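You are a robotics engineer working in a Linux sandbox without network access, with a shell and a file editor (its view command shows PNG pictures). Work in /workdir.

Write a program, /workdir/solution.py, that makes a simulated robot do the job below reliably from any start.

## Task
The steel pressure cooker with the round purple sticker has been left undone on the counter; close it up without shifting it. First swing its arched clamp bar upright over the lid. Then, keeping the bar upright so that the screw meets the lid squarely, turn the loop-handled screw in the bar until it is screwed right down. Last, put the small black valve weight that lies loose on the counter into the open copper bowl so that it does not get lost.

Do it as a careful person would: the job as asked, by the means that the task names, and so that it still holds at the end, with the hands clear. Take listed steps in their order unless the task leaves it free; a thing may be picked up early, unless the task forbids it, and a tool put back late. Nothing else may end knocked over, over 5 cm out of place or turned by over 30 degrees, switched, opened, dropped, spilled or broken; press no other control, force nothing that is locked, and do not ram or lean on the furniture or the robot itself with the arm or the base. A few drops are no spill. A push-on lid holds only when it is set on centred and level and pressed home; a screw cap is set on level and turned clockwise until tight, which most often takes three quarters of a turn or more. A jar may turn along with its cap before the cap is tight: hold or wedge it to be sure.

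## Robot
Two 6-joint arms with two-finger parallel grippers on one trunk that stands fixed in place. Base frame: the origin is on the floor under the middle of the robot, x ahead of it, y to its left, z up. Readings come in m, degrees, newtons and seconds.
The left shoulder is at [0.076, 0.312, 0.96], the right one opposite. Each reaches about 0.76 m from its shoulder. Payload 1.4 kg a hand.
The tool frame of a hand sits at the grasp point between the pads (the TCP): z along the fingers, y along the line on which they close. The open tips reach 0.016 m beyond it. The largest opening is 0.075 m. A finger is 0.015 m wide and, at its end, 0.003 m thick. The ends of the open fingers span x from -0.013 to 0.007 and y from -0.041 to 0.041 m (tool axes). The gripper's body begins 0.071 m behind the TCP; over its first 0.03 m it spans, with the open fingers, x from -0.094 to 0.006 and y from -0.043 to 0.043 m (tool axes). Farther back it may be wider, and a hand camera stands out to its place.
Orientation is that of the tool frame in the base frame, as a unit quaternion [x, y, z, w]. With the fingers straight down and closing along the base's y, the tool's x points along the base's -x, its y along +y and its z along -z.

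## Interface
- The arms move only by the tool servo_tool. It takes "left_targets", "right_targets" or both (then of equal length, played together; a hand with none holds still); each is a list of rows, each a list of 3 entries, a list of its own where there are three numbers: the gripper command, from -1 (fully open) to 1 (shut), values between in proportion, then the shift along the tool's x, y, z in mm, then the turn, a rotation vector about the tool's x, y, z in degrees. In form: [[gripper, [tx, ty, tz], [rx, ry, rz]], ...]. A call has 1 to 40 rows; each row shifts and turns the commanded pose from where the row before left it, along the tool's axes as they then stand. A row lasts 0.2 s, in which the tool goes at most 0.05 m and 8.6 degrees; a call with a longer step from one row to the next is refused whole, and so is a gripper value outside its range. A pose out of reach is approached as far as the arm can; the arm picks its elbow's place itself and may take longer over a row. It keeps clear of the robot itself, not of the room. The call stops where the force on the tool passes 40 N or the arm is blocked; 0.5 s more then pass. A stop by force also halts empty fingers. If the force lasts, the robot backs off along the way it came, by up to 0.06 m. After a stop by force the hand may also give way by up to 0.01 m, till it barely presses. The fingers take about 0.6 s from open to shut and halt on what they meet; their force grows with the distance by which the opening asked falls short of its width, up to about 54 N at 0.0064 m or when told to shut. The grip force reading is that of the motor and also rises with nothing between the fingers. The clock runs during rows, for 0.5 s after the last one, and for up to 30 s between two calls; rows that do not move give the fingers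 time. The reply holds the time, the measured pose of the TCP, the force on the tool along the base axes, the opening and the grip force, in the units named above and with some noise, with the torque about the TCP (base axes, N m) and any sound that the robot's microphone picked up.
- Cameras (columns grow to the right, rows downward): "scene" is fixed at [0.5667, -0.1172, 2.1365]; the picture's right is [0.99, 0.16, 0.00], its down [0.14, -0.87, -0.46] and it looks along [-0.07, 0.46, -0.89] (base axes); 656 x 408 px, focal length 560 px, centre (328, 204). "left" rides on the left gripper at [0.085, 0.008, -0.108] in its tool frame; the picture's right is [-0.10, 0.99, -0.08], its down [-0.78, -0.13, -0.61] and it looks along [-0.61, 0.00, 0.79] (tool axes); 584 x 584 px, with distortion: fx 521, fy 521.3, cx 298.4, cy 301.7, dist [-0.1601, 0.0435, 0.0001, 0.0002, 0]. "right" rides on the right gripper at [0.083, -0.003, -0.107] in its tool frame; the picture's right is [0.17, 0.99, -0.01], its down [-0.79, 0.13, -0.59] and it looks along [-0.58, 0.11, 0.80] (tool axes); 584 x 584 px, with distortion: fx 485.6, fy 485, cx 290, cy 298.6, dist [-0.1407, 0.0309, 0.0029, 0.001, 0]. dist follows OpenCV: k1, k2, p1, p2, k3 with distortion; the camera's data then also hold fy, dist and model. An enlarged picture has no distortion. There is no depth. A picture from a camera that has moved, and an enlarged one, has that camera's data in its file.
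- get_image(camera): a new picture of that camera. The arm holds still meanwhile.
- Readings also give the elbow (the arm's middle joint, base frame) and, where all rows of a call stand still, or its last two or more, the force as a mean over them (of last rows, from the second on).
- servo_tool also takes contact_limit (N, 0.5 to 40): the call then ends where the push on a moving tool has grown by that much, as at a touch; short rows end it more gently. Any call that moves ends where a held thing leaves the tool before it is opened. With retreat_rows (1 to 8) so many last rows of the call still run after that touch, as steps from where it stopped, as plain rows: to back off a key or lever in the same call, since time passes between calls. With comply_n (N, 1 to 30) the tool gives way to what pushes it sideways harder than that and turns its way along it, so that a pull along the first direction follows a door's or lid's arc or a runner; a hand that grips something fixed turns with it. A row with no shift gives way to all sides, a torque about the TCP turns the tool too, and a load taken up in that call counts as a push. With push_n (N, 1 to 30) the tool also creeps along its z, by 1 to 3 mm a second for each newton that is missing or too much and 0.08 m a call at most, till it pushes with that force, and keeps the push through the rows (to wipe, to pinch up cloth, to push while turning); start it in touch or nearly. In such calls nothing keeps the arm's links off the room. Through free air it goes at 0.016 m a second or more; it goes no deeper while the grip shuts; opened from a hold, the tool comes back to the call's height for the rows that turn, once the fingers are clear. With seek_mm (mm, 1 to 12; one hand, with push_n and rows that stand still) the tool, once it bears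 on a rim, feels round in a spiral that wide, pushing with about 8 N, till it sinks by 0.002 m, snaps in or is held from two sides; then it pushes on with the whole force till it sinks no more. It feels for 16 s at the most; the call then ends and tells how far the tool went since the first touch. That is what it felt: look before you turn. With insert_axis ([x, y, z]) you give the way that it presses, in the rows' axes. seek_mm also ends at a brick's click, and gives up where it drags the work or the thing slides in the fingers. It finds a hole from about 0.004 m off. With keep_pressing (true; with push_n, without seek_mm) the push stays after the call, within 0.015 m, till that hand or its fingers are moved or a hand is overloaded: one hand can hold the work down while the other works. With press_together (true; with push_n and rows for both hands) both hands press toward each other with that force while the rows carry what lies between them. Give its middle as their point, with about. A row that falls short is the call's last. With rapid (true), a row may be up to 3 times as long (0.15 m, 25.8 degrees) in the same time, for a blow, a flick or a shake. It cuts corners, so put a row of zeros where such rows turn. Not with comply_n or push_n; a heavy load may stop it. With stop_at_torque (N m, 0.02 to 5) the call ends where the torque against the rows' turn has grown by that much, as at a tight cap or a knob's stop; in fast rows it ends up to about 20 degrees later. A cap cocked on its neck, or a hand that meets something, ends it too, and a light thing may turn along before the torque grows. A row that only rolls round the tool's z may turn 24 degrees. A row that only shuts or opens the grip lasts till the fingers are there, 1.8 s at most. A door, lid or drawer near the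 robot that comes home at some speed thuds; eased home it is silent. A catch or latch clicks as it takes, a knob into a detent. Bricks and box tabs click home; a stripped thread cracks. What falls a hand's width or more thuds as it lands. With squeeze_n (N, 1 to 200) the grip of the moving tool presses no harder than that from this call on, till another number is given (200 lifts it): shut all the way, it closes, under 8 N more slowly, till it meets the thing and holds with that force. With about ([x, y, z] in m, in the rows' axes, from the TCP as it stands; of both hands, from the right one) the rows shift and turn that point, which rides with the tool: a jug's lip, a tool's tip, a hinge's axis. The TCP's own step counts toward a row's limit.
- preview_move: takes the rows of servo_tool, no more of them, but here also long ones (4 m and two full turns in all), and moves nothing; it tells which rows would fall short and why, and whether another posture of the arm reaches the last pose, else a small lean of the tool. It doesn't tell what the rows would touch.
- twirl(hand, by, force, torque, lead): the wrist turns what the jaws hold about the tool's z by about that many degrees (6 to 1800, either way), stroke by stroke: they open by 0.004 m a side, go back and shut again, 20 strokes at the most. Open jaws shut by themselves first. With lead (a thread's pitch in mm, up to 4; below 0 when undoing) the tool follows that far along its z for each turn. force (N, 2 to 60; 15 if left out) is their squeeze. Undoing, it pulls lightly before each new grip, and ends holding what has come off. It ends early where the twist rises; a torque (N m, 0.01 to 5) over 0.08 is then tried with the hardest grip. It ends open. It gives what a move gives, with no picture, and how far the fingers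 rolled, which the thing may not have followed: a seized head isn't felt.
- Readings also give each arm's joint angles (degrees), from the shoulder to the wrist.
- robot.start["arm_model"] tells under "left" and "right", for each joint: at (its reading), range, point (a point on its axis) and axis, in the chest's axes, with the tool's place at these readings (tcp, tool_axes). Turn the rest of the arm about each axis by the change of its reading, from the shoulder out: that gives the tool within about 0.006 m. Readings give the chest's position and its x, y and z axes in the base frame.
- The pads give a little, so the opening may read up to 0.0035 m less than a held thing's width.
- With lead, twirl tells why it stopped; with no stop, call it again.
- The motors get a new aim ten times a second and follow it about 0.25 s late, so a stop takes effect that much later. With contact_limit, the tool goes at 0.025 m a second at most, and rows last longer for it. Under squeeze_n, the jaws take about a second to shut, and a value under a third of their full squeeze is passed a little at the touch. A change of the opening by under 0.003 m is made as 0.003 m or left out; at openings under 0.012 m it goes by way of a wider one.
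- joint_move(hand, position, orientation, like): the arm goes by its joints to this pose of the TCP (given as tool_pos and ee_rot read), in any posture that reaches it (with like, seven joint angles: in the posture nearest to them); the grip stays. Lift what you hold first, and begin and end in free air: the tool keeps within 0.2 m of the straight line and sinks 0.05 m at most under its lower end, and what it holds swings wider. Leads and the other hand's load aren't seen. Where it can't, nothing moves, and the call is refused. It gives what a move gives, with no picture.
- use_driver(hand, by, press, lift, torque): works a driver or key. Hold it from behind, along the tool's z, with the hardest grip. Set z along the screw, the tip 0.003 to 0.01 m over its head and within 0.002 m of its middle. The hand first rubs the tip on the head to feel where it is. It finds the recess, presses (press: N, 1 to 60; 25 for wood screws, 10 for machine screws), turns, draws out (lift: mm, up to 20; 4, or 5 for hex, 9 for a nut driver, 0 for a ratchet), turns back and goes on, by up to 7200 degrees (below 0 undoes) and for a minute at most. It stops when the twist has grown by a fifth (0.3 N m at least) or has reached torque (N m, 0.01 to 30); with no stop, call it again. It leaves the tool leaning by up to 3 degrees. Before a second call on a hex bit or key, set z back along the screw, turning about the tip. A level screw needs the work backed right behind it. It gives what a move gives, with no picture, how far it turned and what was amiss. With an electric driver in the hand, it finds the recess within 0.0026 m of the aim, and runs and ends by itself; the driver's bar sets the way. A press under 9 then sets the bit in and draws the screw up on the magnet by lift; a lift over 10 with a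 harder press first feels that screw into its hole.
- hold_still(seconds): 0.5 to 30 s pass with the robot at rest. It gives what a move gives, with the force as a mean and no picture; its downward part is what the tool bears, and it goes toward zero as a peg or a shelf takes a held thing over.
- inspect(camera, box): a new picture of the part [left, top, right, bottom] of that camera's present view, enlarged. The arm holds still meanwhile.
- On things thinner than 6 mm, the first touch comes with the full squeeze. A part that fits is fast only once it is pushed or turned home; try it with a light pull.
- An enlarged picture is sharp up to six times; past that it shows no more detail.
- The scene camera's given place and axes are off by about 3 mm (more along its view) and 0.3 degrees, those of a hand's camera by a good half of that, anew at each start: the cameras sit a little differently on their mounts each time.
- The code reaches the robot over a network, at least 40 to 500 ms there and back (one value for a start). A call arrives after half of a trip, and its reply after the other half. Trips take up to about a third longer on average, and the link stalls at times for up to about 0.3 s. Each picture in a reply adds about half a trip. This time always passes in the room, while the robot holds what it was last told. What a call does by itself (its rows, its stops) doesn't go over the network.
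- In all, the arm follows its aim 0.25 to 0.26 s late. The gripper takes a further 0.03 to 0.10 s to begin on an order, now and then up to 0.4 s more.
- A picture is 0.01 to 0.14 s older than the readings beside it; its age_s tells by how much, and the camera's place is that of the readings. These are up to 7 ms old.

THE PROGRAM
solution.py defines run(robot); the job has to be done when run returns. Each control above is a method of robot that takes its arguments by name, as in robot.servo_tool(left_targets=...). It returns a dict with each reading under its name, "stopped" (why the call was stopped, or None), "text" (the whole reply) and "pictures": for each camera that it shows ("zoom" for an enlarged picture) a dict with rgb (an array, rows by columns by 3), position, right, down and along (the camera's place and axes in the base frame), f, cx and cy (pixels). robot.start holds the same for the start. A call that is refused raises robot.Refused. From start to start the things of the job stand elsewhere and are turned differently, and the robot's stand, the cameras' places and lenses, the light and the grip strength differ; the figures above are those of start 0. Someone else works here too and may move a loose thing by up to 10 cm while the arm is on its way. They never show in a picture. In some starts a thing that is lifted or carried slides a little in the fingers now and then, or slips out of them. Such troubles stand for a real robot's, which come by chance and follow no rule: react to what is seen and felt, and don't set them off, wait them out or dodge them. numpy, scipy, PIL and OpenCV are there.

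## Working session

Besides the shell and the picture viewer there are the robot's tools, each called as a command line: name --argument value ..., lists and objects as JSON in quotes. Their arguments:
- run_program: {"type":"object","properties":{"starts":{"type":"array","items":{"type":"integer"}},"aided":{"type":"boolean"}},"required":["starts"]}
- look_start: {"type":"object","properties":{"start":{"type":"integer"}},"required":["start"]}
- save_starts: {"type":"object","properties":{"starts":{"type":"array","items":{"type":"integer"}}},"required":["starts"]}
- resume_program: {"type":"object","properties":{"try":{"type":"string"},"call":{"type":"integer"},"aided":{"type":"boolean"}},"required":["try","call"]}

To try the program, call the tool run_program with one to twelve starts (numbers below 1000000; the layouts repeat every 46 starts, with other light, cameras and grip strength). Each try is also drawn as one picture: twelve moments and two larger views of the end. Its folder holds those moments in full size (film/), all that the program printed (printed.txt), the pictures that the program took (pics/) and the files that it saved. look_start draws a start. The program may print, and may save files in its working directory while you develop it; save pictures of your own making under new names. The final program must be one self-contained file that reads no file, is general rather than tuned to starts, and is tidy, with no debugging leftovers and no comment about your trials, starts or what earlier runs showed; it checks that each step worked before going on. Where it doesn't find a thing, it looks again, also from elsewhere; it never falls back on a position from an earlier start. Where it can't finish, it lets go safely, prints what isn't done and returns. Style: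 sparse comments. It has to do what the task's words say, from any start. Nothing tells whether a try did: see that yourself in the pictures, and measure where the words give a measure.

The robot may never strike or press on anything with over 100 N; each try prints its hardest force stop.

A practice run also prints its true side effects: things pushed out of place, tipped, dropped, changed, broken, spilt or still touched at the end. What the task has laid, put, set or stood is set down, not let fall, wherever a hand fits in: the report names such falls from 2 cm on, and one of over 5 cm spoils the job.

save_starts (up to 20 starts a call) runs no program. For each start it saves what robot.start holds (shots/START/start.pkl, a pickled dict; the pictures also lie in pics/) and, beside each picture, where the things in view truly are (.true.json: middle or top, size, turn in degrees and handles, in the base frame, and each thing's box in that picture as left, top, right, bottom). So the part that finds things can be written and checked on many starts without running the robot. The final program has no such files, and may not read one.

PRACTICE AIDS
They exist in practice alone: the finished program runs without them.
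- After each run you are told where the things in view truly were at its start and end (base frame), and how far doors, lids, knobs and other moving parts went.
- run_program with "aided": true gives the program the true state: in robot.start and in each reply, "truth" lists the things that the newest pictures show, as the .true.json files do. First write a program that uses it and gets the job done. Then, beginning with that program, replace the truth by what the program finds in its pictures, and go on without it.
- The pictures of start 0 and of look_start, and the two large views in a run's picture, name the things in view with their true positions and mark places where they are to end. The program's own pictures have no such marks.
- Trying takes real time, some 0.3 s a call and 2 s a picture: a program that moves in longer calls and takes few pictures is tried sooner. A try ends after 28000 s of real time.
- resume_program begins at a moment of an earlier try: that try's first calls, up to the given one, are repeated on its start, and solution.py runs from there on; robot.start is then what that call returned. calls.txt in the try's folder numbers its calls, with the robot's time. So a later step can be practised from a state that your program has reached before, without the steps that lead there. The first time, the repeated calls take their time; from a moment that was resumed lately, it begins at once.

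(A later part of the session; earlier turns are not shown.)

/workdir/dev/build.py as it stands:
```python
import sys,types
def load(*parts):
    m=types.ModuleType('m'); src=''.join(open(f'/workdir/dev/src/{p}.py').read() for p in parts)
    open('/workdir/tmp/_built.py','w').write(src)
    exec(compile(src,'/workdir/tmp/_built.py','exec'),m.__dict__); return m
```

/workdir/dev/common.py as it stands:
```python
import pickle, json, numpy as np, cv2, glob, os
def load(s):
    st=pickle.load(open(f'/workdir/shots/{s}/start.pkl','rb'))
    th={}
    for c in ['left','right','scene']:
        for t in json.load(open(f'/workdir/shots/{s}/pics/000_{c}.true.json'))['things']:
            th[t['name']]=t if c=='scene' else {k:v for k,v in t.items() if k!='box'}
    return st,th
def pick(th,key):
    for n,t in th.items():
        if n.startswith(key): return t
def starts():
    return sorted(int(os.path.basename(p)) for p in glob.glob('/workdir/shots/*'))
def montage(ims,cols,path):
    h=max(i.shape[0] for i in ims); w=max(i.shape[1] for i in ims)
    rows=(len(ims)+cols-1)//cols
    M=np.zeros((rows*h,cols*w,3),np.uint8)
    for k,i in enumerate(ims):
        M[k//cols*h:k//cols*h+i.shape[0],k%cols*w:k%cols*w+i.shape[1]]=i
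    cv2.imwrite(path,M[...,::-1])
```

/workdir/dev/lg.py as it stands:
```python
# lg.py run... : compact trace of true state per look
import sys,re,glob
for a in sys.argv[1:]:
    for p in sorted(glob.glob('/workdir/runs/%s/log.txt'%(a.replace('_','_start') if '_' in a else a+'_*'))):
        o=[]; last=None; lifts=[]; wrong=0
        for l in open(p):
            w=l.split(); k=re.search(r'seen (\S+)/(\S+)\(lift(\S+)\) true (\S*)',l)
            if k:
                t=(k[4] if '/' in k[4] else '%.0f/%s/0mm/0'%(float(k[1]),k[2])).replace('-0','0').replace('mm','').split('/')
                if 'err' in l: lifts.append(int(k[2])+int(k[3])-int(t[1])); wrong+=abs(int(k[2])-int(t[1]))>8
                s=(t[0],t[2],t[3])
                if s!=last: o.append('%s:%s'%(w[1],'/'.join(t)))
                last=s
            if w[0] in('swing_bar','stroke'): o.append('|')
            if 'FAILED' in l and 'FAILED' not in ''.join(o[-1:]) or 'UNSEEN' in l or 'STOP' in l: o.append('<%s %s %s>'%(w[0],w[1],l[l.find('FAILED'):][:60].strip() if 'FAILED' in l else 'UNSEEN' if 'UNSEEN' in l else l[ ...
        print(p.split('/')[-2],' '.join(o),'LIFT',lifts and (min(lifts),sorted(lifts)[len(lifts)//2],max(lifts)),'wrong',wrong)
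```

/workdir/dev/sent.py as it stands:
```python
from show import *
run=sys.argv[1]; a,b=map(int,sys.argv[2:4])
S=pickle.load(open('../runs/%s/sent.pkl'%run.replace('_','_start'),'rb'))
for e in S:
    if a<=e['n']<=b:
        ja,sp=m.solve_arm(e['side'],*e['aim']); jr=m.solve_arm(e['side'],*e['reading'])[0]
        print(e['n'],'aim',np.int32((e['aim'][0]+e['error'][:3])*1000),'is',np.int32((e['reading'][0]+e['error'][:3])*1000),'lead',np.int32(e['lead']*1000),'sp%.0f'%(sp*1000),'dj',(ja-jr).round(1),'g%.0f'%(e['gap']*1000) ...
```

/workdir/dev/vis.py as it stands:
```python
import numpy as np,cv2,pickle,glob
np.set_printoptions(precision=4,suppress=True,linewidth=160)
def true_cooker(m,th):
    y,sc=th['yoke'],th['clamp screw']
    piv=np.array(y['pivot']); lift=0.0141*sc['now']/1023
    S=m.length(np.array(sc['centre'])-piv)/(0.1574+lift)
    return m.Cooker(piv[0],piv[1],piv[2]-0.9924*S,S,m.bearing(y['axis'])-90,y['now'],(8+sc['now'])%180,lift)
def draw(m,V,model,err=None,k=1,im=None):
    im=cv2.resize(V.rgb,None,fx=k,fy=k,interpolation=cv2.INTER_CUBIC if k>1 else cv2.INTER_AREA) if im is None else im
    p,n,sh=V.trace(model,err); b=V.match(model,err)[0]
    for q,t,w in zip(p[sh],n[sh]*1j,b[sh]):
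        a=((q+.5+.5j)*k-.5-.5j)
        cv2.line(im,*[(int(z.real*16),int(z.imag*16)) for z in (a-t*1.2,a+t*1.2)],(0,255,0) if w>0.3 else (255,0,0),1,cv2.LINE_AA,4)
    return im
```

run_program --starts '[74,45,32,5,19,23,42,13,20,10,6,39]' --aided true

```text
start 74: the program ran to its end; ended at 448 s after 270 calls; force stops 0; side effects: none; picture: runs/017_start74/film.png
truly, at the start (base frame, m): yoke of the sixth steel pressure cooker from the l middle [0.49, 0.4, 1.043], turned to 70.0 degrees (shut 0.0, open 70.0); clamp screw of the sixth steel pressure cooker fro middle [0.436, 0.344, 1.072], turned to 1023.1 degrees (shut 0.0, open 1080.0); pressure cooker valve weight middle [0.332, 0.519, 0.926], turned 113.0 degrees; copper weighing bowl middle [0.467, 0.738, 0.942], turned -109.0 degrees; clamp spindle of the sixth steel pressure cooker f middle [0.471, 0.38, 1.053], slid to 0.0146 (shut 0.0, open 0.017); steel pressure cooker middle [0.551, 0.463, 0.988], turned -44.0 degrees; pressure cooker lid middle [0.551, 0.463, 1.081], turned -44.0 degrees; left stock cupboard door middle [0.281, 0.496, 0.515], turned to 0.0 degrees (shut 0.0, open 108.0)
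truly, at the end (base frame, m): yoke of the sixth steel pressure cooker from the l middle [0.547, 0.469, 1.104], turned to 0.0 degrees (shut 0.0, open 70.0); clamp screw of the sixth steel pressure cooker fro middle [0.547, 0.469, 1.173], turned to 0.0 degrees (shut 0.0, open 1080.0); pressure cooker valve weight middle [0.469, 0.747, 0.928], turned 126.0 degrees; copper weighing bowl middle [0.467, 0.738, 0.942], turned -109.0 degrees; pressure cooker lid middle [0.547, 0.469, 1.081], turned -52.0 degrees; steel pressure cooker middle [0.547, 0.469, 0.988], turned -52.0 degrees
truly, parts that move: yoke of the sixth steel pressure cooker from the l turns from 0 (shut) to 70 (open) degrees: 70 at the start, -0 to 70 on the way, 0 at the end; clamp screw of the sixth steel pressure cooker fro turns from 0 (shut) to 1080 (open) degrees: 1023.1 at the start, -0 to 1023.1 on the way, 0 at the end; clamp spindle of the sixth steel pressure cooker f slides from 0 (shut) to 17 (open) mm: 14.6 at the start, 0 to 14.6 on the way, -0 at the end; left stock cupboard door turns from 0 (shut) to 108 (open) degrees: 0 at the start, 0 to 0 on the way, 0 at the end; counter kettle bail turns from 0 (shut) to 70 (open) degrees: 0 at the start, 0 to 0 on the way, 0 at the end; shop scale tare button slides from 0 (shut) to 2 (open) mm: -0 at the start, -0 to -0 on the way, -0 at the end; card reader enter key slides from 0 (shut) to 2 (open) mm: -0 at the start, -0 to -0 on the way, -0 at the end; card reader five key slides from 0 (shut) to 2 (open) mm: -0 at the start, -0 to -0 on the way, -0 at the end
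Trouble: stopped in row 8 (left hand): the held thing left the tool; the commanded pose is now the measured one
Trouble: the weight is not where it was
Done: the cooker is closed and the valve weight is in the bowl.
END 0/0/7mm/-8 cpu 117

start 45: the program ran to its end; ended at 370 s after 263 calls; force stops 0; side effects: pressure cooker valve weight was let fall 4 cm into its place; picture: runs/017_start45/film.png
truly, at the start (base frame, m): yoke of the sixth steel pressure cooker from the l middle [0.577, -0.034, 1.05], turned to 70.0 degrees (shut 0.0, open 70.0); clamp screw of the sixth steel pressure cooker fro middle [0.5, -0.02, 1.078], turned to 1023.1 degrees (shut 0.0, open 1080.0); pressure cooker valve weight middle [0.629, 0.192, 0.932], turned -124.0 degrees; copper weighing bowl middle [0.804, 0.123, 0.948], turned -99.0 degrees; clamp spindle of the sixth steel pressure cooker f middle [0.55, -0.029, 1.06], slid to 0.0146 (shut 0.0, open 0.017); right stock cupboard door middle [0.498, -0.294, 0.521], turned to 0.0 degrees (shut 0.0, open 108.0); left stock cupboard door middle [0.495, 0.168, 0.521], turned to 0.0 degrees (shut 0.0, open 108.0); steel pressure cooker middle [0.663, -0.05, 0.995], turned -101.0 degrees
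truly, at the end (base frame, m): yoke of the sixth steel pressure cooker from the l middle [0.68, -0.032, 1.111], turned to 0.0 degrees (shut 0.0, open 70.0); clamp screw of the sixth steel pressure cooker fro middle [0.68, -0.032, 1.18], turned to 0.0 degrees (shut 0.0, open 1080.0); pressure cooker valve weight middle [0.796, 0.091, 0.934], turned 16.0 degrees; copper weighing bowl middle [0.805, 0.123, 0.948], turned -100.0 degrees
truly, parts that move: yoke of the sixth steel pressure cooker from the l turns from 0 (shut) to 70 (open) degrees: 70 at the start, -0 to 70 on the way, 0 at the end; clamp screw of the sixth steel pressure cooker fro turns from 0 (shut) to 1080 (open) degrees: 1023.1 at the start, -0 to 1023.1 on the way, 0 at the end; clamp spindle of the sixth steel pressure cooker f slides from 0 (shut) to 17 (open) mm: 14.6 at the start, -0 to 14.6 on the way, -0 at the end; right stock cupboard door turns from 0 (shut) to 108 (open) degrees: 0 at the start, 0 to 0 on the way, 0 at the end; left stock cupboard door turns from 0 (shut) to 108 (open) degrees: 0 at the start, 0 to 0 on the way, 0 at the end; shop scale tare button slides from 0 (shut) to 2 (open) mm: -0 at the start, -0 to -0 on the way, -0 at the end; card reader enter key slides from 0 (shut) to 2 (open) mm: -0 at the start, -0 to -0 on the way, -0 at the end
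Done: the cooker is closed and the valve weight is in the bowl.
END 0/0/25mm/-24 cpu 96

start 32: the program ran to its end; ended at 337 s after 242 calls; force stops 0; side effects: none; picture: runs/017_start32/film.png
truly, at the start (base frame, m): yoke of the sixth steel pressure cooker from the l middle [0.634, -0.046, 0.955], turned to 70.0 degrees (shut 0.0, open 70.0); clamp screw of the sixth steel pressure cooker fro middle [0.599, 0.016, 0.981], turned to 1023.1 degrees (shut 0.0, open 1080.0); pressure cooker valve weight middle [0.622, 0.053, 0.848], turned -23.0 degrees; copper weighing bowl middle [0.811, 0.15, 0.863], turned -35.0 degrees; steel pressure cooker middle [0.673, -0.116, 0.905], turned -151.0 degrees; pressure cooker lid middle [0.673, -0.116, 0.989], turned -151.0 degrees; gift card middle [0.627, 0.559, 0.84], turned -14.0 degrees; clamp spindle of the sixth steel pressure cooker f middle [0.622, -0.024, 0.964], slid to 0.0134 (shut 0.0, open 0.016); coin middle [0.786, 0.42, 0.84], turned -94.0 degrees; right stock cupboard door middle [0.51, -0.341, 0.473], turned to 0.0 degrees (shut 0.0, open 108.0); ink pad middle [0.823, -0.455, 0.847], turned -94.0 degrees; coin middle [0.824, 0.422, 0.84], turned -94.0 degrees
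truly, at the end (base frame, m): yoke of the sixth steel pressure cooker from the l middle [0.677, -0.119, 1.011], turned to 0.0 degrees (shut 0.0, open 70.0); clamp screw of the sixth steel pressure cooker fro middle [0.677, -0.119, 1.074], turned to 0.0 degrees (shut 0.0, open 1080.0); pressure cooker valve weight middle [0.826, 0.142, 0.85], turned 147.0 degrees; copper weighing bowl middle [0.809, 0.15, 0.863], turned -35.0 degrees
truly, parts that move: yoke of the sixth steel pressure cooker from the l turns from 0 (shut) to 70 (open) degrees: 70 at the start, -0 to 70 on the way, 0 at the end; clamp screw of the sixth steel pressure cooker fro turns from 0 (shut) to 1080 (open) degrees: 1023.1 at the start, -0 to 1024 on the way, 0 at the end; clamp spindle of the sixth steel pressure cooker f slides from 0 (shut) to 16 (open) mm: 13.4 at the start, 0 to 13.4 on the way, -0 at the end; right stock cupboard door turns from 0 (shut) to 108 (open) degrees: 0 at the start, 0 to 0 on the way, 0 at the end; shop scale tare button slides from 0 (shut) to 2 (open) mm: -0 at the start, -0 to -0 on the way, -0 at the end; left stock cupboard door turns from 0 (shut) to 108 (open) degrees: 0 at the start, 0 to 0 on the way, 0 at the end; card reader enter key slides from 0 (shut) to 2 (open) mm: -0 at the start, -0 to -0 on the way, -0 at the end; card reader five key slides from 0 (shut) to 2 (open) mm: -0 at the start, -0 to -0 on the way, -0 at the end
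Done: the cooker is closed and the valve weight is in the bowl.
END 0/0/5mm/-3 cpu 98

start 5: the program ran to its end; ended at 448 s after 274 calls; force stops 0; side effects: none; picture: runs/017_start5/film.png
truly, at the start (base frame, m): yoke of the sixth steel pressure cooker from the l middle [0.517, -0.103, 0.936], turned to 70.0 degrees (shut 0.0, open 70.0); clamp screw of the sixth steel pressure cooker fro middle [0.449, -0.085, 0.961], turned to 1023.1 degrees (shut 0.0, open 1080.0); pressure cooker valve weight middle [0.675, -0.04, 0.831], turned 11.0 degrees; copper weighing bowl middle [0.621, 0.11, 0.845], turned -34.0 degrees; clamp spindle of the sixth steel pressure cooker f middle [0.493, -0.097, 0.945], slid to 0.0131 (shut 0.0, open 0.015); steel pressure cooker middle [0.593, -0.123, 0.887], turned -105.0 degrees; pressure cooker lid middle [0.593, -0.123, 0.969], turned -105.0 degrees; top left unit drawer middle [0.608, 0.556, 0.711], slid to 0.0 (shut 0.0, open 0.437); ink pad middle [0.776, -0.424, 0.829], turned -88.0 degrees; right stock cupboard door middle [0.459, -0.347, 0.463], turned to 0.0 degrees (shut 0.0, open 108.0); guarantee card middle [0.753, -0.549, 0.823], turned 2.0 degrees
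truly, at the end (base frame, m): yoke of the sixth steel pressure cooker from the l middle [0.571, -0.109, 0.99], turned to 2.5 degrees (shut 0.0, open 70.0); clamp screw of the sixth steel pressure cooker fro middle [0.568, -0.108, 1.054], turned to 135.8 degrees (shut 0.0, open 1080.0); pressure cooker valve weight middle [0.736, -0.079, 0.831], turned 11.0 degrees; copper weighing bowl middle [0.621, 0.11, 0.845], turned -34.0 degrees; clamp spindle of the sixth steel pressure cooker f middle [0.57, -0.108, 1.005], slid to 0.0017 (shut 0.0, open 0.015); pressure cooker lid middle [0.574, -0.109, 0.969], turned -102.0 degrees; steel pressure cooker middle [0.574, -0.11, 0.887], turned -110.0 degrees
truly, parts that move: yoke of the sixth steel pressure cooker from the l turns from 0 (shut) to 70 (open) degrees: 70 at the start, -0 to 70 on the way, 2.5 at the end; clamp screw of the sixth steel pressure cooker fro turns from 0 (shut) to 1080 (open) degrees: 1023.1 at the start, -0 to 1023.1 on the way, 135.8 at the end; clamp spindle of the sixth steel pressure cooker f slides from 0 (shut) to 15 (open) mm: 13.1 at the start, -0 to 13.1 on the way, 1.7 at the end; top left unit drawer slides from 0 (shut) to 437 (open) mm: 0 at the start, 0 to 0 on the way, 0 at the end; right stock cupboard door turns from 0 (shut) to 108 (open) degrees: 0 at the start, 0 to 0 on the way, 0 at the end; counter kettle bail turns from 0 (shut) to 70 (open) degrees: 0 at the start, 0 to 0 on the way, 0 at the end; shop scale tare button slides from 0 (shut) to 2 (open) mm: -0 at the start, -0 to -0 on the way, -0 at the end
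Trouble: the weight is not where it was
Trouble: stopped in row 3 (right hand): the arm was blocked (forearm on something outside); the commanded pose is now the measured one
Trouble: the weight is not between the fingers
Not done: the cooker is closed, but the valve weight is not in the bowl.
END 2/136/23mm/-6 cpu 108

start 19: the program ran to its end; ended at 461 s after 262 calls; force stops 0; side effects: cooker c weight on the floor; picture: runs/017_start19/film.png
truly, at the start (base frame, m): yoke of the sixth steel pressure cooker from the l middle [0.595, -0.06, 1.059], turned to 70.0 degrees (shut 0.0, open 70.0); clamp screw of the sixth steel pressure cooker fro middle [0.517, -0.063, 1.088], turned to 1023.1 degrees (shut 0.0, open 1080.0); pressure cooker valve weight middle [0.753, 0.107, 0.943], turned 4.0 degrees; copper weighing bowl middle [0.778, 0.231, 0.958], turned -132.0 degrees; clamp spindle of the sixth steel pressure cooker f middle [0.567, -0.061, 1.07], slid to 0.0146 (shut 0.0, open 0.017); right stock cupboard door middle [0.54, -0.315, 0.533], turned to 0.0 degrees (shut 0.0, open 108.0); gift card middle [0.506, 0.676, 0.933], turned -5.0 degrees; left stock cupboard door middle [0.5, 0.144, 0.533], turned to 0.0 degrees (shut 0.0, open 108.0)
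truly, at the end (base frame, m): yoke of the sixth steel pressure cooker from the l middle [0.686, -0.053, 1.121], turned to 0.0 degrees (shut 0.0, open 70.0); clamp screw of the sixth steel pressure cooker fro middle [0.686, -0.053, 1.189], turned to -0.0 degrees (shut 0.0, open 1080.0); copper weighing bowl middle [0.778, 0.231, 0.958], turned -132.0 degrees; gift card middle [0.506, 0.676, 0.933], turned -5.0 degrees
truly, parts that move: yoke of the sixth steel pressure cooker from the l turns from 0 (shut) to 70 (open) degrees: 70 at the start, -0 to 70 on the way, 0 at the end; clamp screw of the sixth steel pressure cooker fro turns from 0 (shut) to 1080 (open) degrees: 1023.1 at the start, -0 to 1023.3 on the way, -0 at the end; clamp spindle of the sixth steel pressure cooker f slides from 0 (shut) to 17 (open) mm: 14.6 at the start, 0 to 14.6 on the way, -0 at the end; right stock cupboard door turns from 0 (shut) to 108 (open) degrees: 0 at the start, 0 to 0 on the way, 0 at the end; left stock cupboard door turns from 0 (shut) to 108 (open) degrees: 0 at the start, 0 to 0 on the way, 0 at the end; shop scale tare button slides from 0 (shut) to 2 (open) mm: -0 at the start, -0 to -0 on the way, -0 at the end; card reader enter key slides from 0 (shut) to 2 (open) mm: -0 at the start, -0 to -0 on the way, -0 at the end; card reader cancel key slides from 0 (shut) to 2 (open) mm: -0 at the start, -0 to -0 on the way, -0 at the end
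Trouble: the weight is not where it was
Trouble: the weight is not between the fingers
Trouble: the weight is not where it was
Not done: the cooker is closed, but the valve weight is not in the bowl.
END 0/0/6mm/-5 cpu 105

start 23: the program ran to its end; ended at 722 s after 492 calls; force stops 0; side effects: cooker c weight is still touched; picture: runs/017_start23/film.png
truly, at the start (base frame, m): yoke of the sixth steel pressure cooker from the l middle [0.616, -0.101, 1.053], turned to 70.0 degrees (shut 0.0, open 70.0); clamp screw of the sixth steel pressure cooker fro middle [0.537, -0.106, 1.081], turned to 1023.1 degrees (shut 0.0, open 1080.0); pressure cooker valve weight middle [0.751, 0.052, 0.935], turned 167.0 degrees; copper weighing bowl middle [0.792, 0.263, 0.951], turned -48.0 degrees; clamp spindle of the sixth steel pressure cooker f middle [0.588, -0.103, 1.063], slid to 0.0147 (shut 0.0, open 0.017); right stock cupboard door middle [0.515, -0.327, 0.521], turned to 0.0 degrees (shut 0.0, open 108.0); left stock cupboard door middle [0.563, 0.135, 0.521], turned to 0.0 degrees (shut 0.0, open 108.0)
truly, at the end (base frame, m): yoke of the sixth steel pressure cooker from the l middle [0.707, -0.094, 1.114], turned to 0.0 degrees (shut 0.0, open 70.0); clamp screw of the sixth steel pressure cooker fro middle [0.707, -0.094, 1.184], turned to 0.0 degrees (shut 0.0, open 1080.0); pressure cooker valve weight middle [0.285, 0.297, 1.141], turned -179.0 degrees; copper weighing bowl middle [0.792, 0.263, 0.951], turned -48.0 degrees
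truly, parts that move: yoke of the sixth steel pressure cooker from the l turns from 0 (shut) to 70 (open) degrees: 70 at the start, 0 to 70 on the way, 0 at the end; clamp screw of the sixth steel pressure cooker fro turns from 0 (shut) to 1080 (open) degrees: 1023.1 at the start, -0 to 1023.1 on the way, 0 at the end; clamp spindle of the sixth steel pressure cooker f slides from 0 (shut) to 17 (open) mm: 14.7 at the start, 0 to 14.7 on the way, -0 at the end; right stock cupboard door turns from 0 (shut) to 108 (open) degrees: 0 at the start, 0 to 0 on the way, 0 at the end; left stock cupboard door turns from 0 (shut) to 108 (open) degrees: 0 at the start, 0 to 0 on the way, 0 at the end; counter kettle bail turns from 0 (shut) to 70 (open) degrees: 0 at the start, 0 to 0 on the way, 0 at the end; shop scale tare button slides from 0 (shut) to 2 (open) mm: -0 at the start, -0 to -0 on the way, -0 at the end
Trouble: the weight is not between the fingers
Trouble: the weight is not in sight
Trouble: the weight is not in sight
Not done: the cooker is closed, but the valve weight is not in the bowl.
END 0/0/4mm/-3 cpu 227

start 42: the program ran to its end; ended at 397 s after 268 calls; force stops 0; side effects: none; picture: runs/017_start42/film.png
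truly, at the start (base frame, m): yoke of the sixth steel pressure cooker from the l middle [0.629, 0.33, 1.091], turned to 70.0 degrees (shut 0.0, open 70.0); clamp screw of the sixth steel pressure cooker fro middle [0.548, 0.341, 1.121], turned to 1023.1 degrees (shut 0.0, open 1080.0); pressure cooker valve weight middle [0.751, 0.469, 0.968], turned 86.0 degrees; copper weighing bowl middle [0.549, 0.687, 0.985], turned 59.0 degrees; clamp spindle of the sixth steel pressure cooker f middle [0.6, 0.334, 1.101], slid to 0.0153 (shut 0.0, open 0.018); left stock cupboard door middle [0.447, 0.388, 0.539], turned to 0.0 degrees (shut 0.0, open 108.0); steel pressure cooker middle [0.719, 0.317, 1.034], turned -98.0 degrees
truly, at the end (base frame, m): yoke of the sixth steel pressure cooker from the l middle [0.723, 0.319, 1.155], turned to 0.0 degrees (shut 0.0, open 70.0); clamp screw of the sixth steel pressure cooker fro middle [0.723, 0.319, 1.227], turned to -0.0 degrees (shut 0.0, open 1080.0); pressure cooker valve weight middle [0.79, 0.459, 0.968], turned -139.0 degrees; copper weighing bowl middle [0.549, 0.687, 0.985], turned 59.0 degrees
truly, parts that move: yoke of the sixth steel pressure cooker from the l turns from 0 (shut) to 70 (open) degrees: 70 at the start, -0 to 70 on the way, 0 at the end; clamp screw of the sixth steel pressure cooker fro turns from 0 (shut) to 1080 (open) degrees: 1023.1 at the start, -0 to 1023.1 on the way, -0 at the end; clamp spindle of the sixth steel pressure cooker f slides from 0 (shut) to 18 (open) mm: 15.3 at the start, 0 to 15.3 on the way, -0 at the end; left stock cupboard door turns from 0 (shut) to 108 (open) degrees: 0 at the start, 0 to 0 on the way, 0 at the end; shop scale tare button slides from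 0 (shut) to 2 (open) mm: -0 at the start, -0 to -0 on the way, -0 at the end
Trouble: the weight is not between the fingers
Trouble: the weight is not between the fingers
Trouble: the weight is not between the fingers
Not done: the cooker is closed, but the valve weight is not in the bowl.
END 0/0/4mm/-3 cpu 106

start 13: the program ran to its end; ended at 175 s after 68 calls; force stops 0; side effects: none; picture: runs/017_start13/film.png
truly, at the start (base frame, m): yoke of the sixth steel pressure cooker from the l middle [0.617, 0.003, 1.076], turned to 70.0 degrees (shut 0.0, open 70.0); clamp screw of the sixth steel pressure cooker fro middle [0.544, 0.04, 1.106], turned to 1023.1 degrees (shut 0.0, open 1080.0); pressure cooker valve weight middle [0.675, 0.193, 0.955], turned 34.0 degrees; copper weighing bowl middle [0.766, 0.351, 0.972], turned -43.0 degrees; right stock cupboard door middle [0.557, -0.304, 0.532], turned to 0.0 degrees (shut 0.0, open 108.0); steel pressure cooker middle [0.697, -0.037, 1.02], turned -117.0 degrees; clamp spindle of the sixth steel pressure cooker f middle [0.591, 0.016, 1.087], slid to 0.0151 (shut 0.0, open 0.018); left stock cupboard door middle [0.509, 0.17, 0.532], turned to 0.0 degrees (shut 0.0, open 108.0)
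truly, at the end (base frame, m): yoke of the sixth steel pressure cooker from the l middle [0.698, -0.038, 1.139], turned to 0.0 degrees (shut 0.0, open 70.0); clamp screw of the sixth steel pressure cooker fro middle [0.698, -0.038, 1.226], turned to 1022.1 degrees (shut 0.0, open 1080.0); pressure cooker valve weight middle [0.675, 0.193, 0.955], turned 34.0 degrees; copper weighing bowl middle [0.766, 0.351, 0.972], turned -43.0 degrees
truly, parts that move: yoke of the sixth steel pressure cooker from the l turns from 0 (shut) to 70 (open) degrees: 70 at the start, -0 to 70 on the way, 0 at the end; clamp screw of the sixth steel pressure cooker fro turns from 0 (shut) to 1080 (open) degrees: 1023.1 at the start, 1022.1 to 1023.1 on the way, 1022.1 at the end; right stock cupboard door turns from 0 (shut) to 108 (open) degrees: 0 at the start, 0 to 0 on the way, 0 at the end; clamp spindle of the sixth steel pressure cooker f slides from 0 (shut) to 18 (open) mm: 15.1 at the start, 15.1 to 15.1 on the way, 15.1 at the end; left stock cupboard door turns from 0 (shut) to 108 (open) degrees: 0 at the start, 0 to 0 on the way, 0 at the end; counter kettle bail turns from 0 (shut) to 70 (open) degrees: -0 at the start, -0 to -0 on the way, -0 at the end
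Trouble: the hand's camera does not see the screw
Trouble: the hand's camera does not see the screw
Trouble: the hand's camera does not see the screw
Not done: the cooker is not closed, and the valve weight is not in the bowl.
END 0/1022/1mm/-1 cpu 62

start 20: the program ran to its end; ended at 316 s after 235 calls; force stops 0; side effects: none; picture: runs/017_start20/film.png
truly, at the start (base frame, m): yoke of the sixth steel pressure cooker from the l middle [0.479, 0.237, 1.096], turned to 70.0 degrees (shut 0.0, open 70.0); clamp screw of the sixth steel pressure cooker fro middle [0.422, 0.179, 1.126], turned to 1023.1 degrees (shut 0.0, open 1080.0); pressure cooker valve weight middle [0.52, 0.438, 0.974], turned 50.0 degrees; copper weighing bowl middle [0.729, 0.436, 0.99], turned 21.0 degrees; clamp spindle of the sixth steel pressure cooker f middle [0.459, 0.217, 1.106], slid to 0.0152 (shut 0.0, open 0.018); steel pressure cooker middle [0.544, 0.302, 1.039], turned -45.0 degrees; pressure cooker lid middle [0.544, 0.302, 1.135], turned -45.0 degrees
truly, at the end (base frame, m): yoke of the sixth steel pressure cooker from the l middle [0.539, 0.306, 1.16], turned to 0.0 degrees (shut 0.0, open 70.0); clamp screw of the sixth steel pressure cooker fro middle [0.539, 0.306, 1.232], turned to -0.0 degrees (shut 0.0, open 1080.0); pressure cooker valve weight middle [0.737, 0.435, 0.976], turned 83.0 degrees; copper weighing bowl middle [0.728, 0.437, 0.99], turned 21.0 degrees; pressure cooker lid middle [0.539, 0.306, 1.135], turned -51.0 degrees; steel pressure cooker middle [0.539, 0.306, 1.039], turned -51.0 degrees
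truly, parts that move: yoke of the sixth steel pressure cooker from the l turns from 0 (shut) to 70 (open) degrees: 70 at the start, -0 to 70 on the way, 0 at the end; clamp screw of the sixth steel pressure cooker fro turns from 0 (shut) to 1080 (open) degrees: 1023.1 at the start, -0 to 1023.1 on the way, -0 at the end; clamp spindle of the sixth steel pressure cooker f slides from 0 (shut) to 18 (open) mm: 15.2 at the start, -0 to 15.2 on the way, -0 at the end; shop scale tare button slides from 0 (shut) to 2 (open) mm: -0 at the start, -0 to -0 on the way, -0 at the end
Done: the cooker is closed and the valve weight is in the bowl.
END 0/0/6mm/-6 cpu 94

start 10: the program ran to its end; ended at 341 s after 243 calls; force stops 0; side effects: none; picture: runs/017_start10/film.png
truly, at the start (base frame, m): yoke of the sixth steel pressure cooker from the l middle [0.594, 0.056, 1.062], turned to 70.0 degrees (shut 0.0, open 70.0); clamp screw of the sixth steel pressure cooker fro middle [0.527, 0.097, 1.091], turned to 1023.1 degrees (shut 0.0, open 1080.0); pressure cooker valve weight middle [0.533, 0.21, 0.945], turned 15.0 degrees; copper weighing bowl middle [0.744, 0.327, 0.961], turned 30.0 degrees; right stock cupboard door middle [0.556, -0.25, 0.533], turned to 0.0 degrees (shut 0.0, open 108.0); clamp spindle of the sixth steel pressure cooker f middle [0.57, 0.071, 1.073], slid to 0.0147 (shut 0.0, open 0.017); left stock cupboard door middle [0.5, 0.209, 0.533], turned to 0.0 degrees (shut 0.0, open 108.0); steel pressure cooker middle [0.669, 0.011, 1.008], turned -121.0 degrees
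truly, at the end (base frame, m): yoke of the sixth steel pressure cooker from the l middle [0.672, 0.013, 1.124], turned to 0.0 degrees (shut 0.0, open 70.0); clamp screw of the sixth steel pressure cooker fro middle [0.672, 0.013, 1.193], turned to 0.0 degrees (shut 0.0, open 1080.0); pressure cooker valve weight middle [0.772, 0.329, 0.948], turned 120.0 degrees; copper weighing bowl middle [0.742, 0.326, 0.961], turned 31.0 degrees
truly, parts that move: yoke of the sixth steel pressure cooker from the l turns from 0 (shut) to 70 (open) degrees: 70 at the start, -0 to 70 on the way, 0 at the end; clamp screw of the sixth steel pressure cooker fro turns from 0 (shut) to 1080 (open) degrees: 1023.1 at the start, -0 to 1039.7 on the way, 0 at the end; right stock cupboard door turns from 0 (shut) to 108 (open) degrees: 0 at the start, 0 to 0 on the way, 0 at the end; clamp spindle of the sixth steel pressure cooker f slides from 0 (shut) to 17 (open) mm: 14.7 at the start, -0 to 14.9 on the way, -0 at the end; left stock cupboard door turns from 0 (shut) to 108 (open) degrees: 0 at the start, 0 to 0 on the way, 0 at the end; counter kettle bail turns from 0 (shut) to 70 (open) degrees: 0 at the start, 0 to 0 on the way, 0 at the end; shop scale tare button slides from 0 (shut) to 2 (open) mm: -0 at the start, -0 to -0 on the way, -0 at the end
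Done: the cooker is closed and the valve weight is in the bowl.
END 0/0/4mm/-3 cpu 94

start 6: the program ran to its end; ended at 441 s after 290 calls; force stops 0; side effects: none; picture: runs/017_start6/film.png
truly, at the start (base frame, m): yoke of the sixth steel pressure cooker from the l middle [0.488, -0.095, 0.981], turned to 70.0 degrees (shut 0.0, open 70.0); clamp screw of the sixth steel pressure cooker fro middle [0.442, -0.152, 1.008], turned to 1023.1 degrees (shut 0.0, open 1080.0); pressure cooker valve weight middle [0.408, 0.079, 0.871], turned 79.0 degrees; copper weighing bowl middle [0.705, 0.115, 0.886], turned -93.0 degrees; clamp spindle of the sixth steel pressure cooker f middle [0.471, -0.115, 0.99], slid to 0.0137 (shut 0.0, open 0.016); coin middle [0.561, 0.53, 0.863], turned -86.0 degrees; steel pressure cooker middle [0.538, -0.031, 0.93], turned -38.0 degrees; ink pad middle [0.732, -0.35, 0.87], turned -86.0 degrees; pressure cooker lid middle [0.538, -0.031, 1.016], turned -38.0 degrees; gift card middle [0.379, 0.646, 0.863], turned -6.0 degrees; guarantee card middle [0.712, -0.481, 0.863], turned 4.0 degrees; right stock cupboard door middle [0.398, -0.282, 0.488], turned to 0.0 degrees (shut 0.0, open 108.0); left stock cupboard door middle [0.367, 0.148, 0.488], turned to 0.0 degrees (shut 0.0, open 108.0); teaspoon middle [0.721, -0.591, 0.869], turned -1.0 degrees
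truly, at the end (base frame, m): yoke of the sixth steel pressure cooker from the l middle [0.536, -0.029, 1.038], turned to 0.0 degrees (shut 0.0, open 70.0); clamp screw of the sixth steel pressure cooker fro middle [0.536, -0.029, 1.102], turned to 0.0 degrees (shut 0.0, open 1080.0); pressure cooker valve weight middle [0.726, 0.093, 0.874], turned 2.0 degrees; copper weighing bowl middle [0.705, 0.115, 0.886], turned -93.0 degrees; clamp spindle of the sixth steel pressure cooker f middle [0.536, -0.029, 1.052], slid to -0.0 (shut 0.0, open 0.016); pressure cooker lid middle [0.536, -0.029, 1.016], turned -41.0 degrees; steel pressure cooker middle [0.536, -0.029, 0.93], turned -41.0 degrees
truly, parts that move: yoke of the sixth steel pressure cooker from the l turns from 0 (shut) to 70 (open) degrees: 70 at the start, -0 to 70 on the way, 0 at the end; clamp screw of the sixth steel pressure cooker fro turns from 0 (shut) to 1080 (open) degrees: 1023.1 at the start, -0 to 1042.4 on the way, 0 at the end; clamp spindle of the sixth steel pressure cooker f slides from 0 (shut) to 16 (open) mm: 13.7 at the start, -0 to 13.9 on the way, -0 at the end; right stock cupboard door turns from 0 (shut) to 108 (open) degrees: 0 at the start, 0 to 0 on the way, 0 at the end; left stock cupboard door turns from 0 (shut) to 108 (open) degrees: 0 at the start, 0 to 0 on the way, 0 at the end; counter kettle bail turns from 0 (shut) to 70 (open) degrees: 0 at the start, 0 to 0 on the way, 0 at the end; shop scale tare button slides from 0 (shut) to 2 (open) mm: -0 at the start, -0 to -0 on the way, -0 at the end
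Trouble: stopped in row 6 (left hand): the held thing left the tool; the commanded pose is now the measured one
Trouble: the weight is not where it was
Done: the cooker is closed and the valve weight is in the bowl.
END 0/0/3mm/-2 cpu 120

start 39: the program ran to its end; ended at 358 s after 247 calls; force stops 0; side effects: pressure cooker valve weight was let fall 2 cm into its place; picture: runs/017_start39/film.png
truly, at the start (base frame, m): yoke of the sixth steel pressure cooker from the l middle [0.587, -0.105, 0.991], turned to 70.0 degrees (shut 0.0, open 70.0); clamp screw of the sixth steel pressure cooker fro middle [0.541, -0.047, 1.018], turned to 1023.1 degrees (shut 0.0, open 1080.0); pressure cooker valve weight middle [0.634, 0.025, 0.881], turned -43.0 degrees; copper weighing bowl middle [0.788, 0.129, 0.896], turned 145.0 degrees; steel pressure cooker middle [0.638, -0.169, 0.94], turned -142.0 degrees; clamp spindle of the sixth steel pressure cooker f middle [0.571, -0.085, 1.0], slid to 0.0137 (shut 0.0, open 0.016); pressure cooker lid middle [0.638, -0.169, 1.026], turned -142.0 degrees; gift card middle [0.62, 0.522, 0.872], turned -16.0 degrees; coin middle [0.779, 0.374, 0.873], turned -96.0 degrees; right stock cupboard door middle [0.476, -0.399, 0.496], turned to 0.0 degrees (shut 0.0, open 108.0); coin middle [0.818, 0.375, 0.873], turned -96.0 degrees; card reader enter key middle [0.812, 0.418, 0.896], slid to -0.0 (shut 0.0, open 0.002); card reader cancel key middle [0.811, 0.45, 0.896], slid to -0.0 (shut 0.0, open 0.002); top left unit drawer middle [0.762, 0.517, 0.755], slid to 0.0 (shut 0.0, open 0.458)
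truly, at the end (base frame, m): yoke of the sixth steel pressure cooker from the l middle [0.644, -0.17, 1.048], turned to 0.0 degrees (shut 0.0, open 70.0); clamp screw of the sixth steel pressure cooker fro middle [0.644, -0.17, 1.113], turned to 0.0 degrees (shut 0.0, open 1080.0); pressure cooker valve weight middle [0.801, 0.139, 0.883], turned -150.0 degrees; copper weighing bowl middle [0.788, 0.129, 0.896], turned 144.0 degrees; clamp spindle of the sixth steel pressure cooker f middle [0.644, -0.17, 1.062], slid to -0.0 (shut 0.0, open 0.016); pressure cooker lid middle [0.643, -0.17, 1.026], turned -148.0 degrees
truly, parts that move: yoke of the sixth steel pressure cooker from the l turns from 0 (shut) to 70 (open) degrees: 70 at the start, -0 to 70 on the way, 0 at the end; clamp screw of the sixth steel pressure cooker fro turns from 0 (shut) to 1080 (open) degrees: 1023.1 at the start, -0 to 1023.1 on the way, 0 at the end; clamp spindle of the sixth steel pressure cooker f slides from 0 (shut) to 16 (open) mm: 13.7 at the start, -0 to 13.7 on the way, -0 at the end; right stock cupboard door turns from 0 (shut) to 108 (open) degrees: 0 at the start, 0 to 0 on the way, 0 at the end; card reader enter key slides from 0 (shut) to 2 (open) mm: -0 at the start, -0 to -0 on the way, -0 at the end; card reader cancel key slides from 0 (shut) to 2 (open) mm: -0 at the start, -0 to -0 on the way, -0 at the end; top left unit drawer slides from 0 (shut) to 458 (open) mm: 0 at the start, 0 to 0 on the way, 0 at the end; shop scale tare button slides from 0 (shut) to 2 (open) mm: -0 at the start, -0 to -0 on the way, -0 at the end
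Done: the cooker is closed and the valve weight is in the bowl.
END 0/0/6mm/-7 cpu 101
```

```bash
cd /workdir/dev
python3 lg.py 017_45 017_74 017_20 017_13 017_6; grep -B16 '^ turn_screw' ../runs/017_start45/log.txt | cut -c1-110; grep -A3 'travel 4' ../runs/017_start13/log.txt | cut -c1-110
```

```text
017_start45 13:70/1023/0/0 25:62/1023/4/-3 27:40/1021/3/-1 29:21/1019/3/-1 31:9/1018/3/-1 33:1/1018/3/-1 | | 60:0/975/3/-1 | | | | | | 195:0/0/25/-24 | LIFT (-79, 23, 302) wrong 3
017_start74 12:70/1023/0/0 22:70/987/0/1 24:58/987/1/2 <STOP 25 topped in row 8 (left hand): the held thing left the tool; th> <lift_bar 25 FAILED stopped in row 8 (left hand): the held thing left the> | <swing_bar 30 FAILED stopped in row 8 (left hand): the held thing left the> 40:70/986/2/1 54:62/983/1/2 56:40/984/1/2 58:22/982/1/2 60:8/981/1/2 62:1/981/1/2 64:0/980/1/2 | 88:0/894/1/1 | | 133:0/534/2/-2 | | 178:0/171/3/-3 | 199:0/16/5/-6 211:0/0/7/-8 | <align 236 UNSEEN> <pick 237 FAILED the weight is not where it was> LIFT (-97, -7, 76) wrong 5
017_start20 12:70/1023/0/0 22:70/997/1/2 24:57/997/1/2 26:39/997/1/1 28:22/997/1/0 30:7/997/1/0 32:1/997/1/0 38:2/1000/1/0 | 59:0/917/2/0 | 83:0/714/1/0 | | | | 186:0/0/6/-6 | LIFT (-209, -12, 41) wrong 0
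017_start13 12:70/1023/0/0 24:66/1023/2/-3 26:39/1023/2/-1 28:22/1022/1/-1 30:8/1022/1/-1 32:2/1022/1/-1 34:0/1022/1/-1 | <watch 46 FAILED the hand's camera does not see the screw> LIFT (-114, -23, -23) wrong 2
017_start6 12:70/1023/0/0 23:67/1023/0/0 25:41/1025/0/0 27:21/1033/0/0 29:5/1040/0/0 31:2/1041/0/0 33:0/1042/0/0 | | | | | | | 194:0/0/1/0 206:0/0/3/-2 | <STOP 241 stopped in row 6 (left hand): the held thing left the tool; t> <pick 241 FAILED stopped in row 6 (left hand): the held thing left the> <align 254 UNSEEN> <pick 255 FAILED the weight is not where it was> LIFT (-163, 3, 348) wrong 0
  stroke 125  skew 30 False
  watch 129 seen 0.3/445(lift+165) true 0/444/3mm/-1 err [8, -1, -12] [31, 18, 8] sup 0.52 
   watch 140 seen 0.3/362(lift-52) true -0/363/3mm/-1 err [9, -7, -12] [33, 17, 10] sup 0.44 
  stroke 148  skew 30 False
  watch 151 seen 0.3/438(lift-7) true 0/258/3mm/-1 err [10, -2, -12] [38, 17, 4] sup 0.54 
   watch 162 seen -0.3/356(lift-34) true -0/180/3mm/-1 err [11, -6, -10] [29, 12, 2] sup 0.39 
  stroke 169  skew 30 False
  watch 172 seen 0.4/267(lift-167) true 0/87/3mm/-1 err [11, -2, -12] [31, 16, 9] sup 0.42 
   watch 183 seen 0.4/11(lift+92) true -0/11/3mm/-1 err [10, -7, -10] [30, 11, 7] sup 0.38 
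  stroke 191  skew 30 False
  watch 195 seen 0.2/-5(lift+28) true 0/0/25mm/-24 err [11, -2, -12] [36, 17, 6] sup 0.47 
   watch 201 seen 0.1/-5(lift+29) true 0/0/25mm/-24 err [10, -3, -12] [32, 21, 4] sup 0.43 
   watch 204 seen 0.2/-5(lift+38) true 0/0/25mm/-24 err [9, -3, -12] [31, 24, 3] sup 0.40 
   watch 207 seen 0.2/-2(lift-77) true -0/0/25mm/-24 err [10, -5, -12] [31, 29, 6] sup 0.43 
  stroke 209  skew 7 True
  watch 213 seen 0.4/-0(lift-46) true 0/0/25mm/-24 err [11, -2, -11] [33, 24, 11] sup 0.49 
 turn_screw 213  
   travel 42  right [27, -45, 110, 49, 91, 0] gap 70.3 
  travel 44  left [27, 22, 91, -44, 101, 55] gap 5.3 
  watch 46 seen 0.0/1022(lift-23) true 0/1022/1mm/-1 err [0, 0, 0] [0, 0, 0] sup 0.22 FAILED the hand's camera
 turn_screw 46  FAILED the hand's camera does not see the screw
close_cooker 46  FAILED the hand's camera does not see the screw
 travel 47  left [28, -45, 110, 49, 90, 0] gap 5.3 
 spot_cooker 50  sup 0.64 [0.696, -0.036, 0.0, 1.055, 153.151, -0.03, 129.62, 0.013] 
 spot_bowl 52  sup 0.69 [0.763, 0.351, 0.95, 1.055, 0.004, -0.009] 
  travel 54  left [26, 23, 92, -45, 98, 56] gap 5.3 
```

```bash
cd /workdir/dev; python3 show.py 017_13:46 017_45:129,151,162,172,183 017_74:199 016_28:202
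```

```text
(no output)
```

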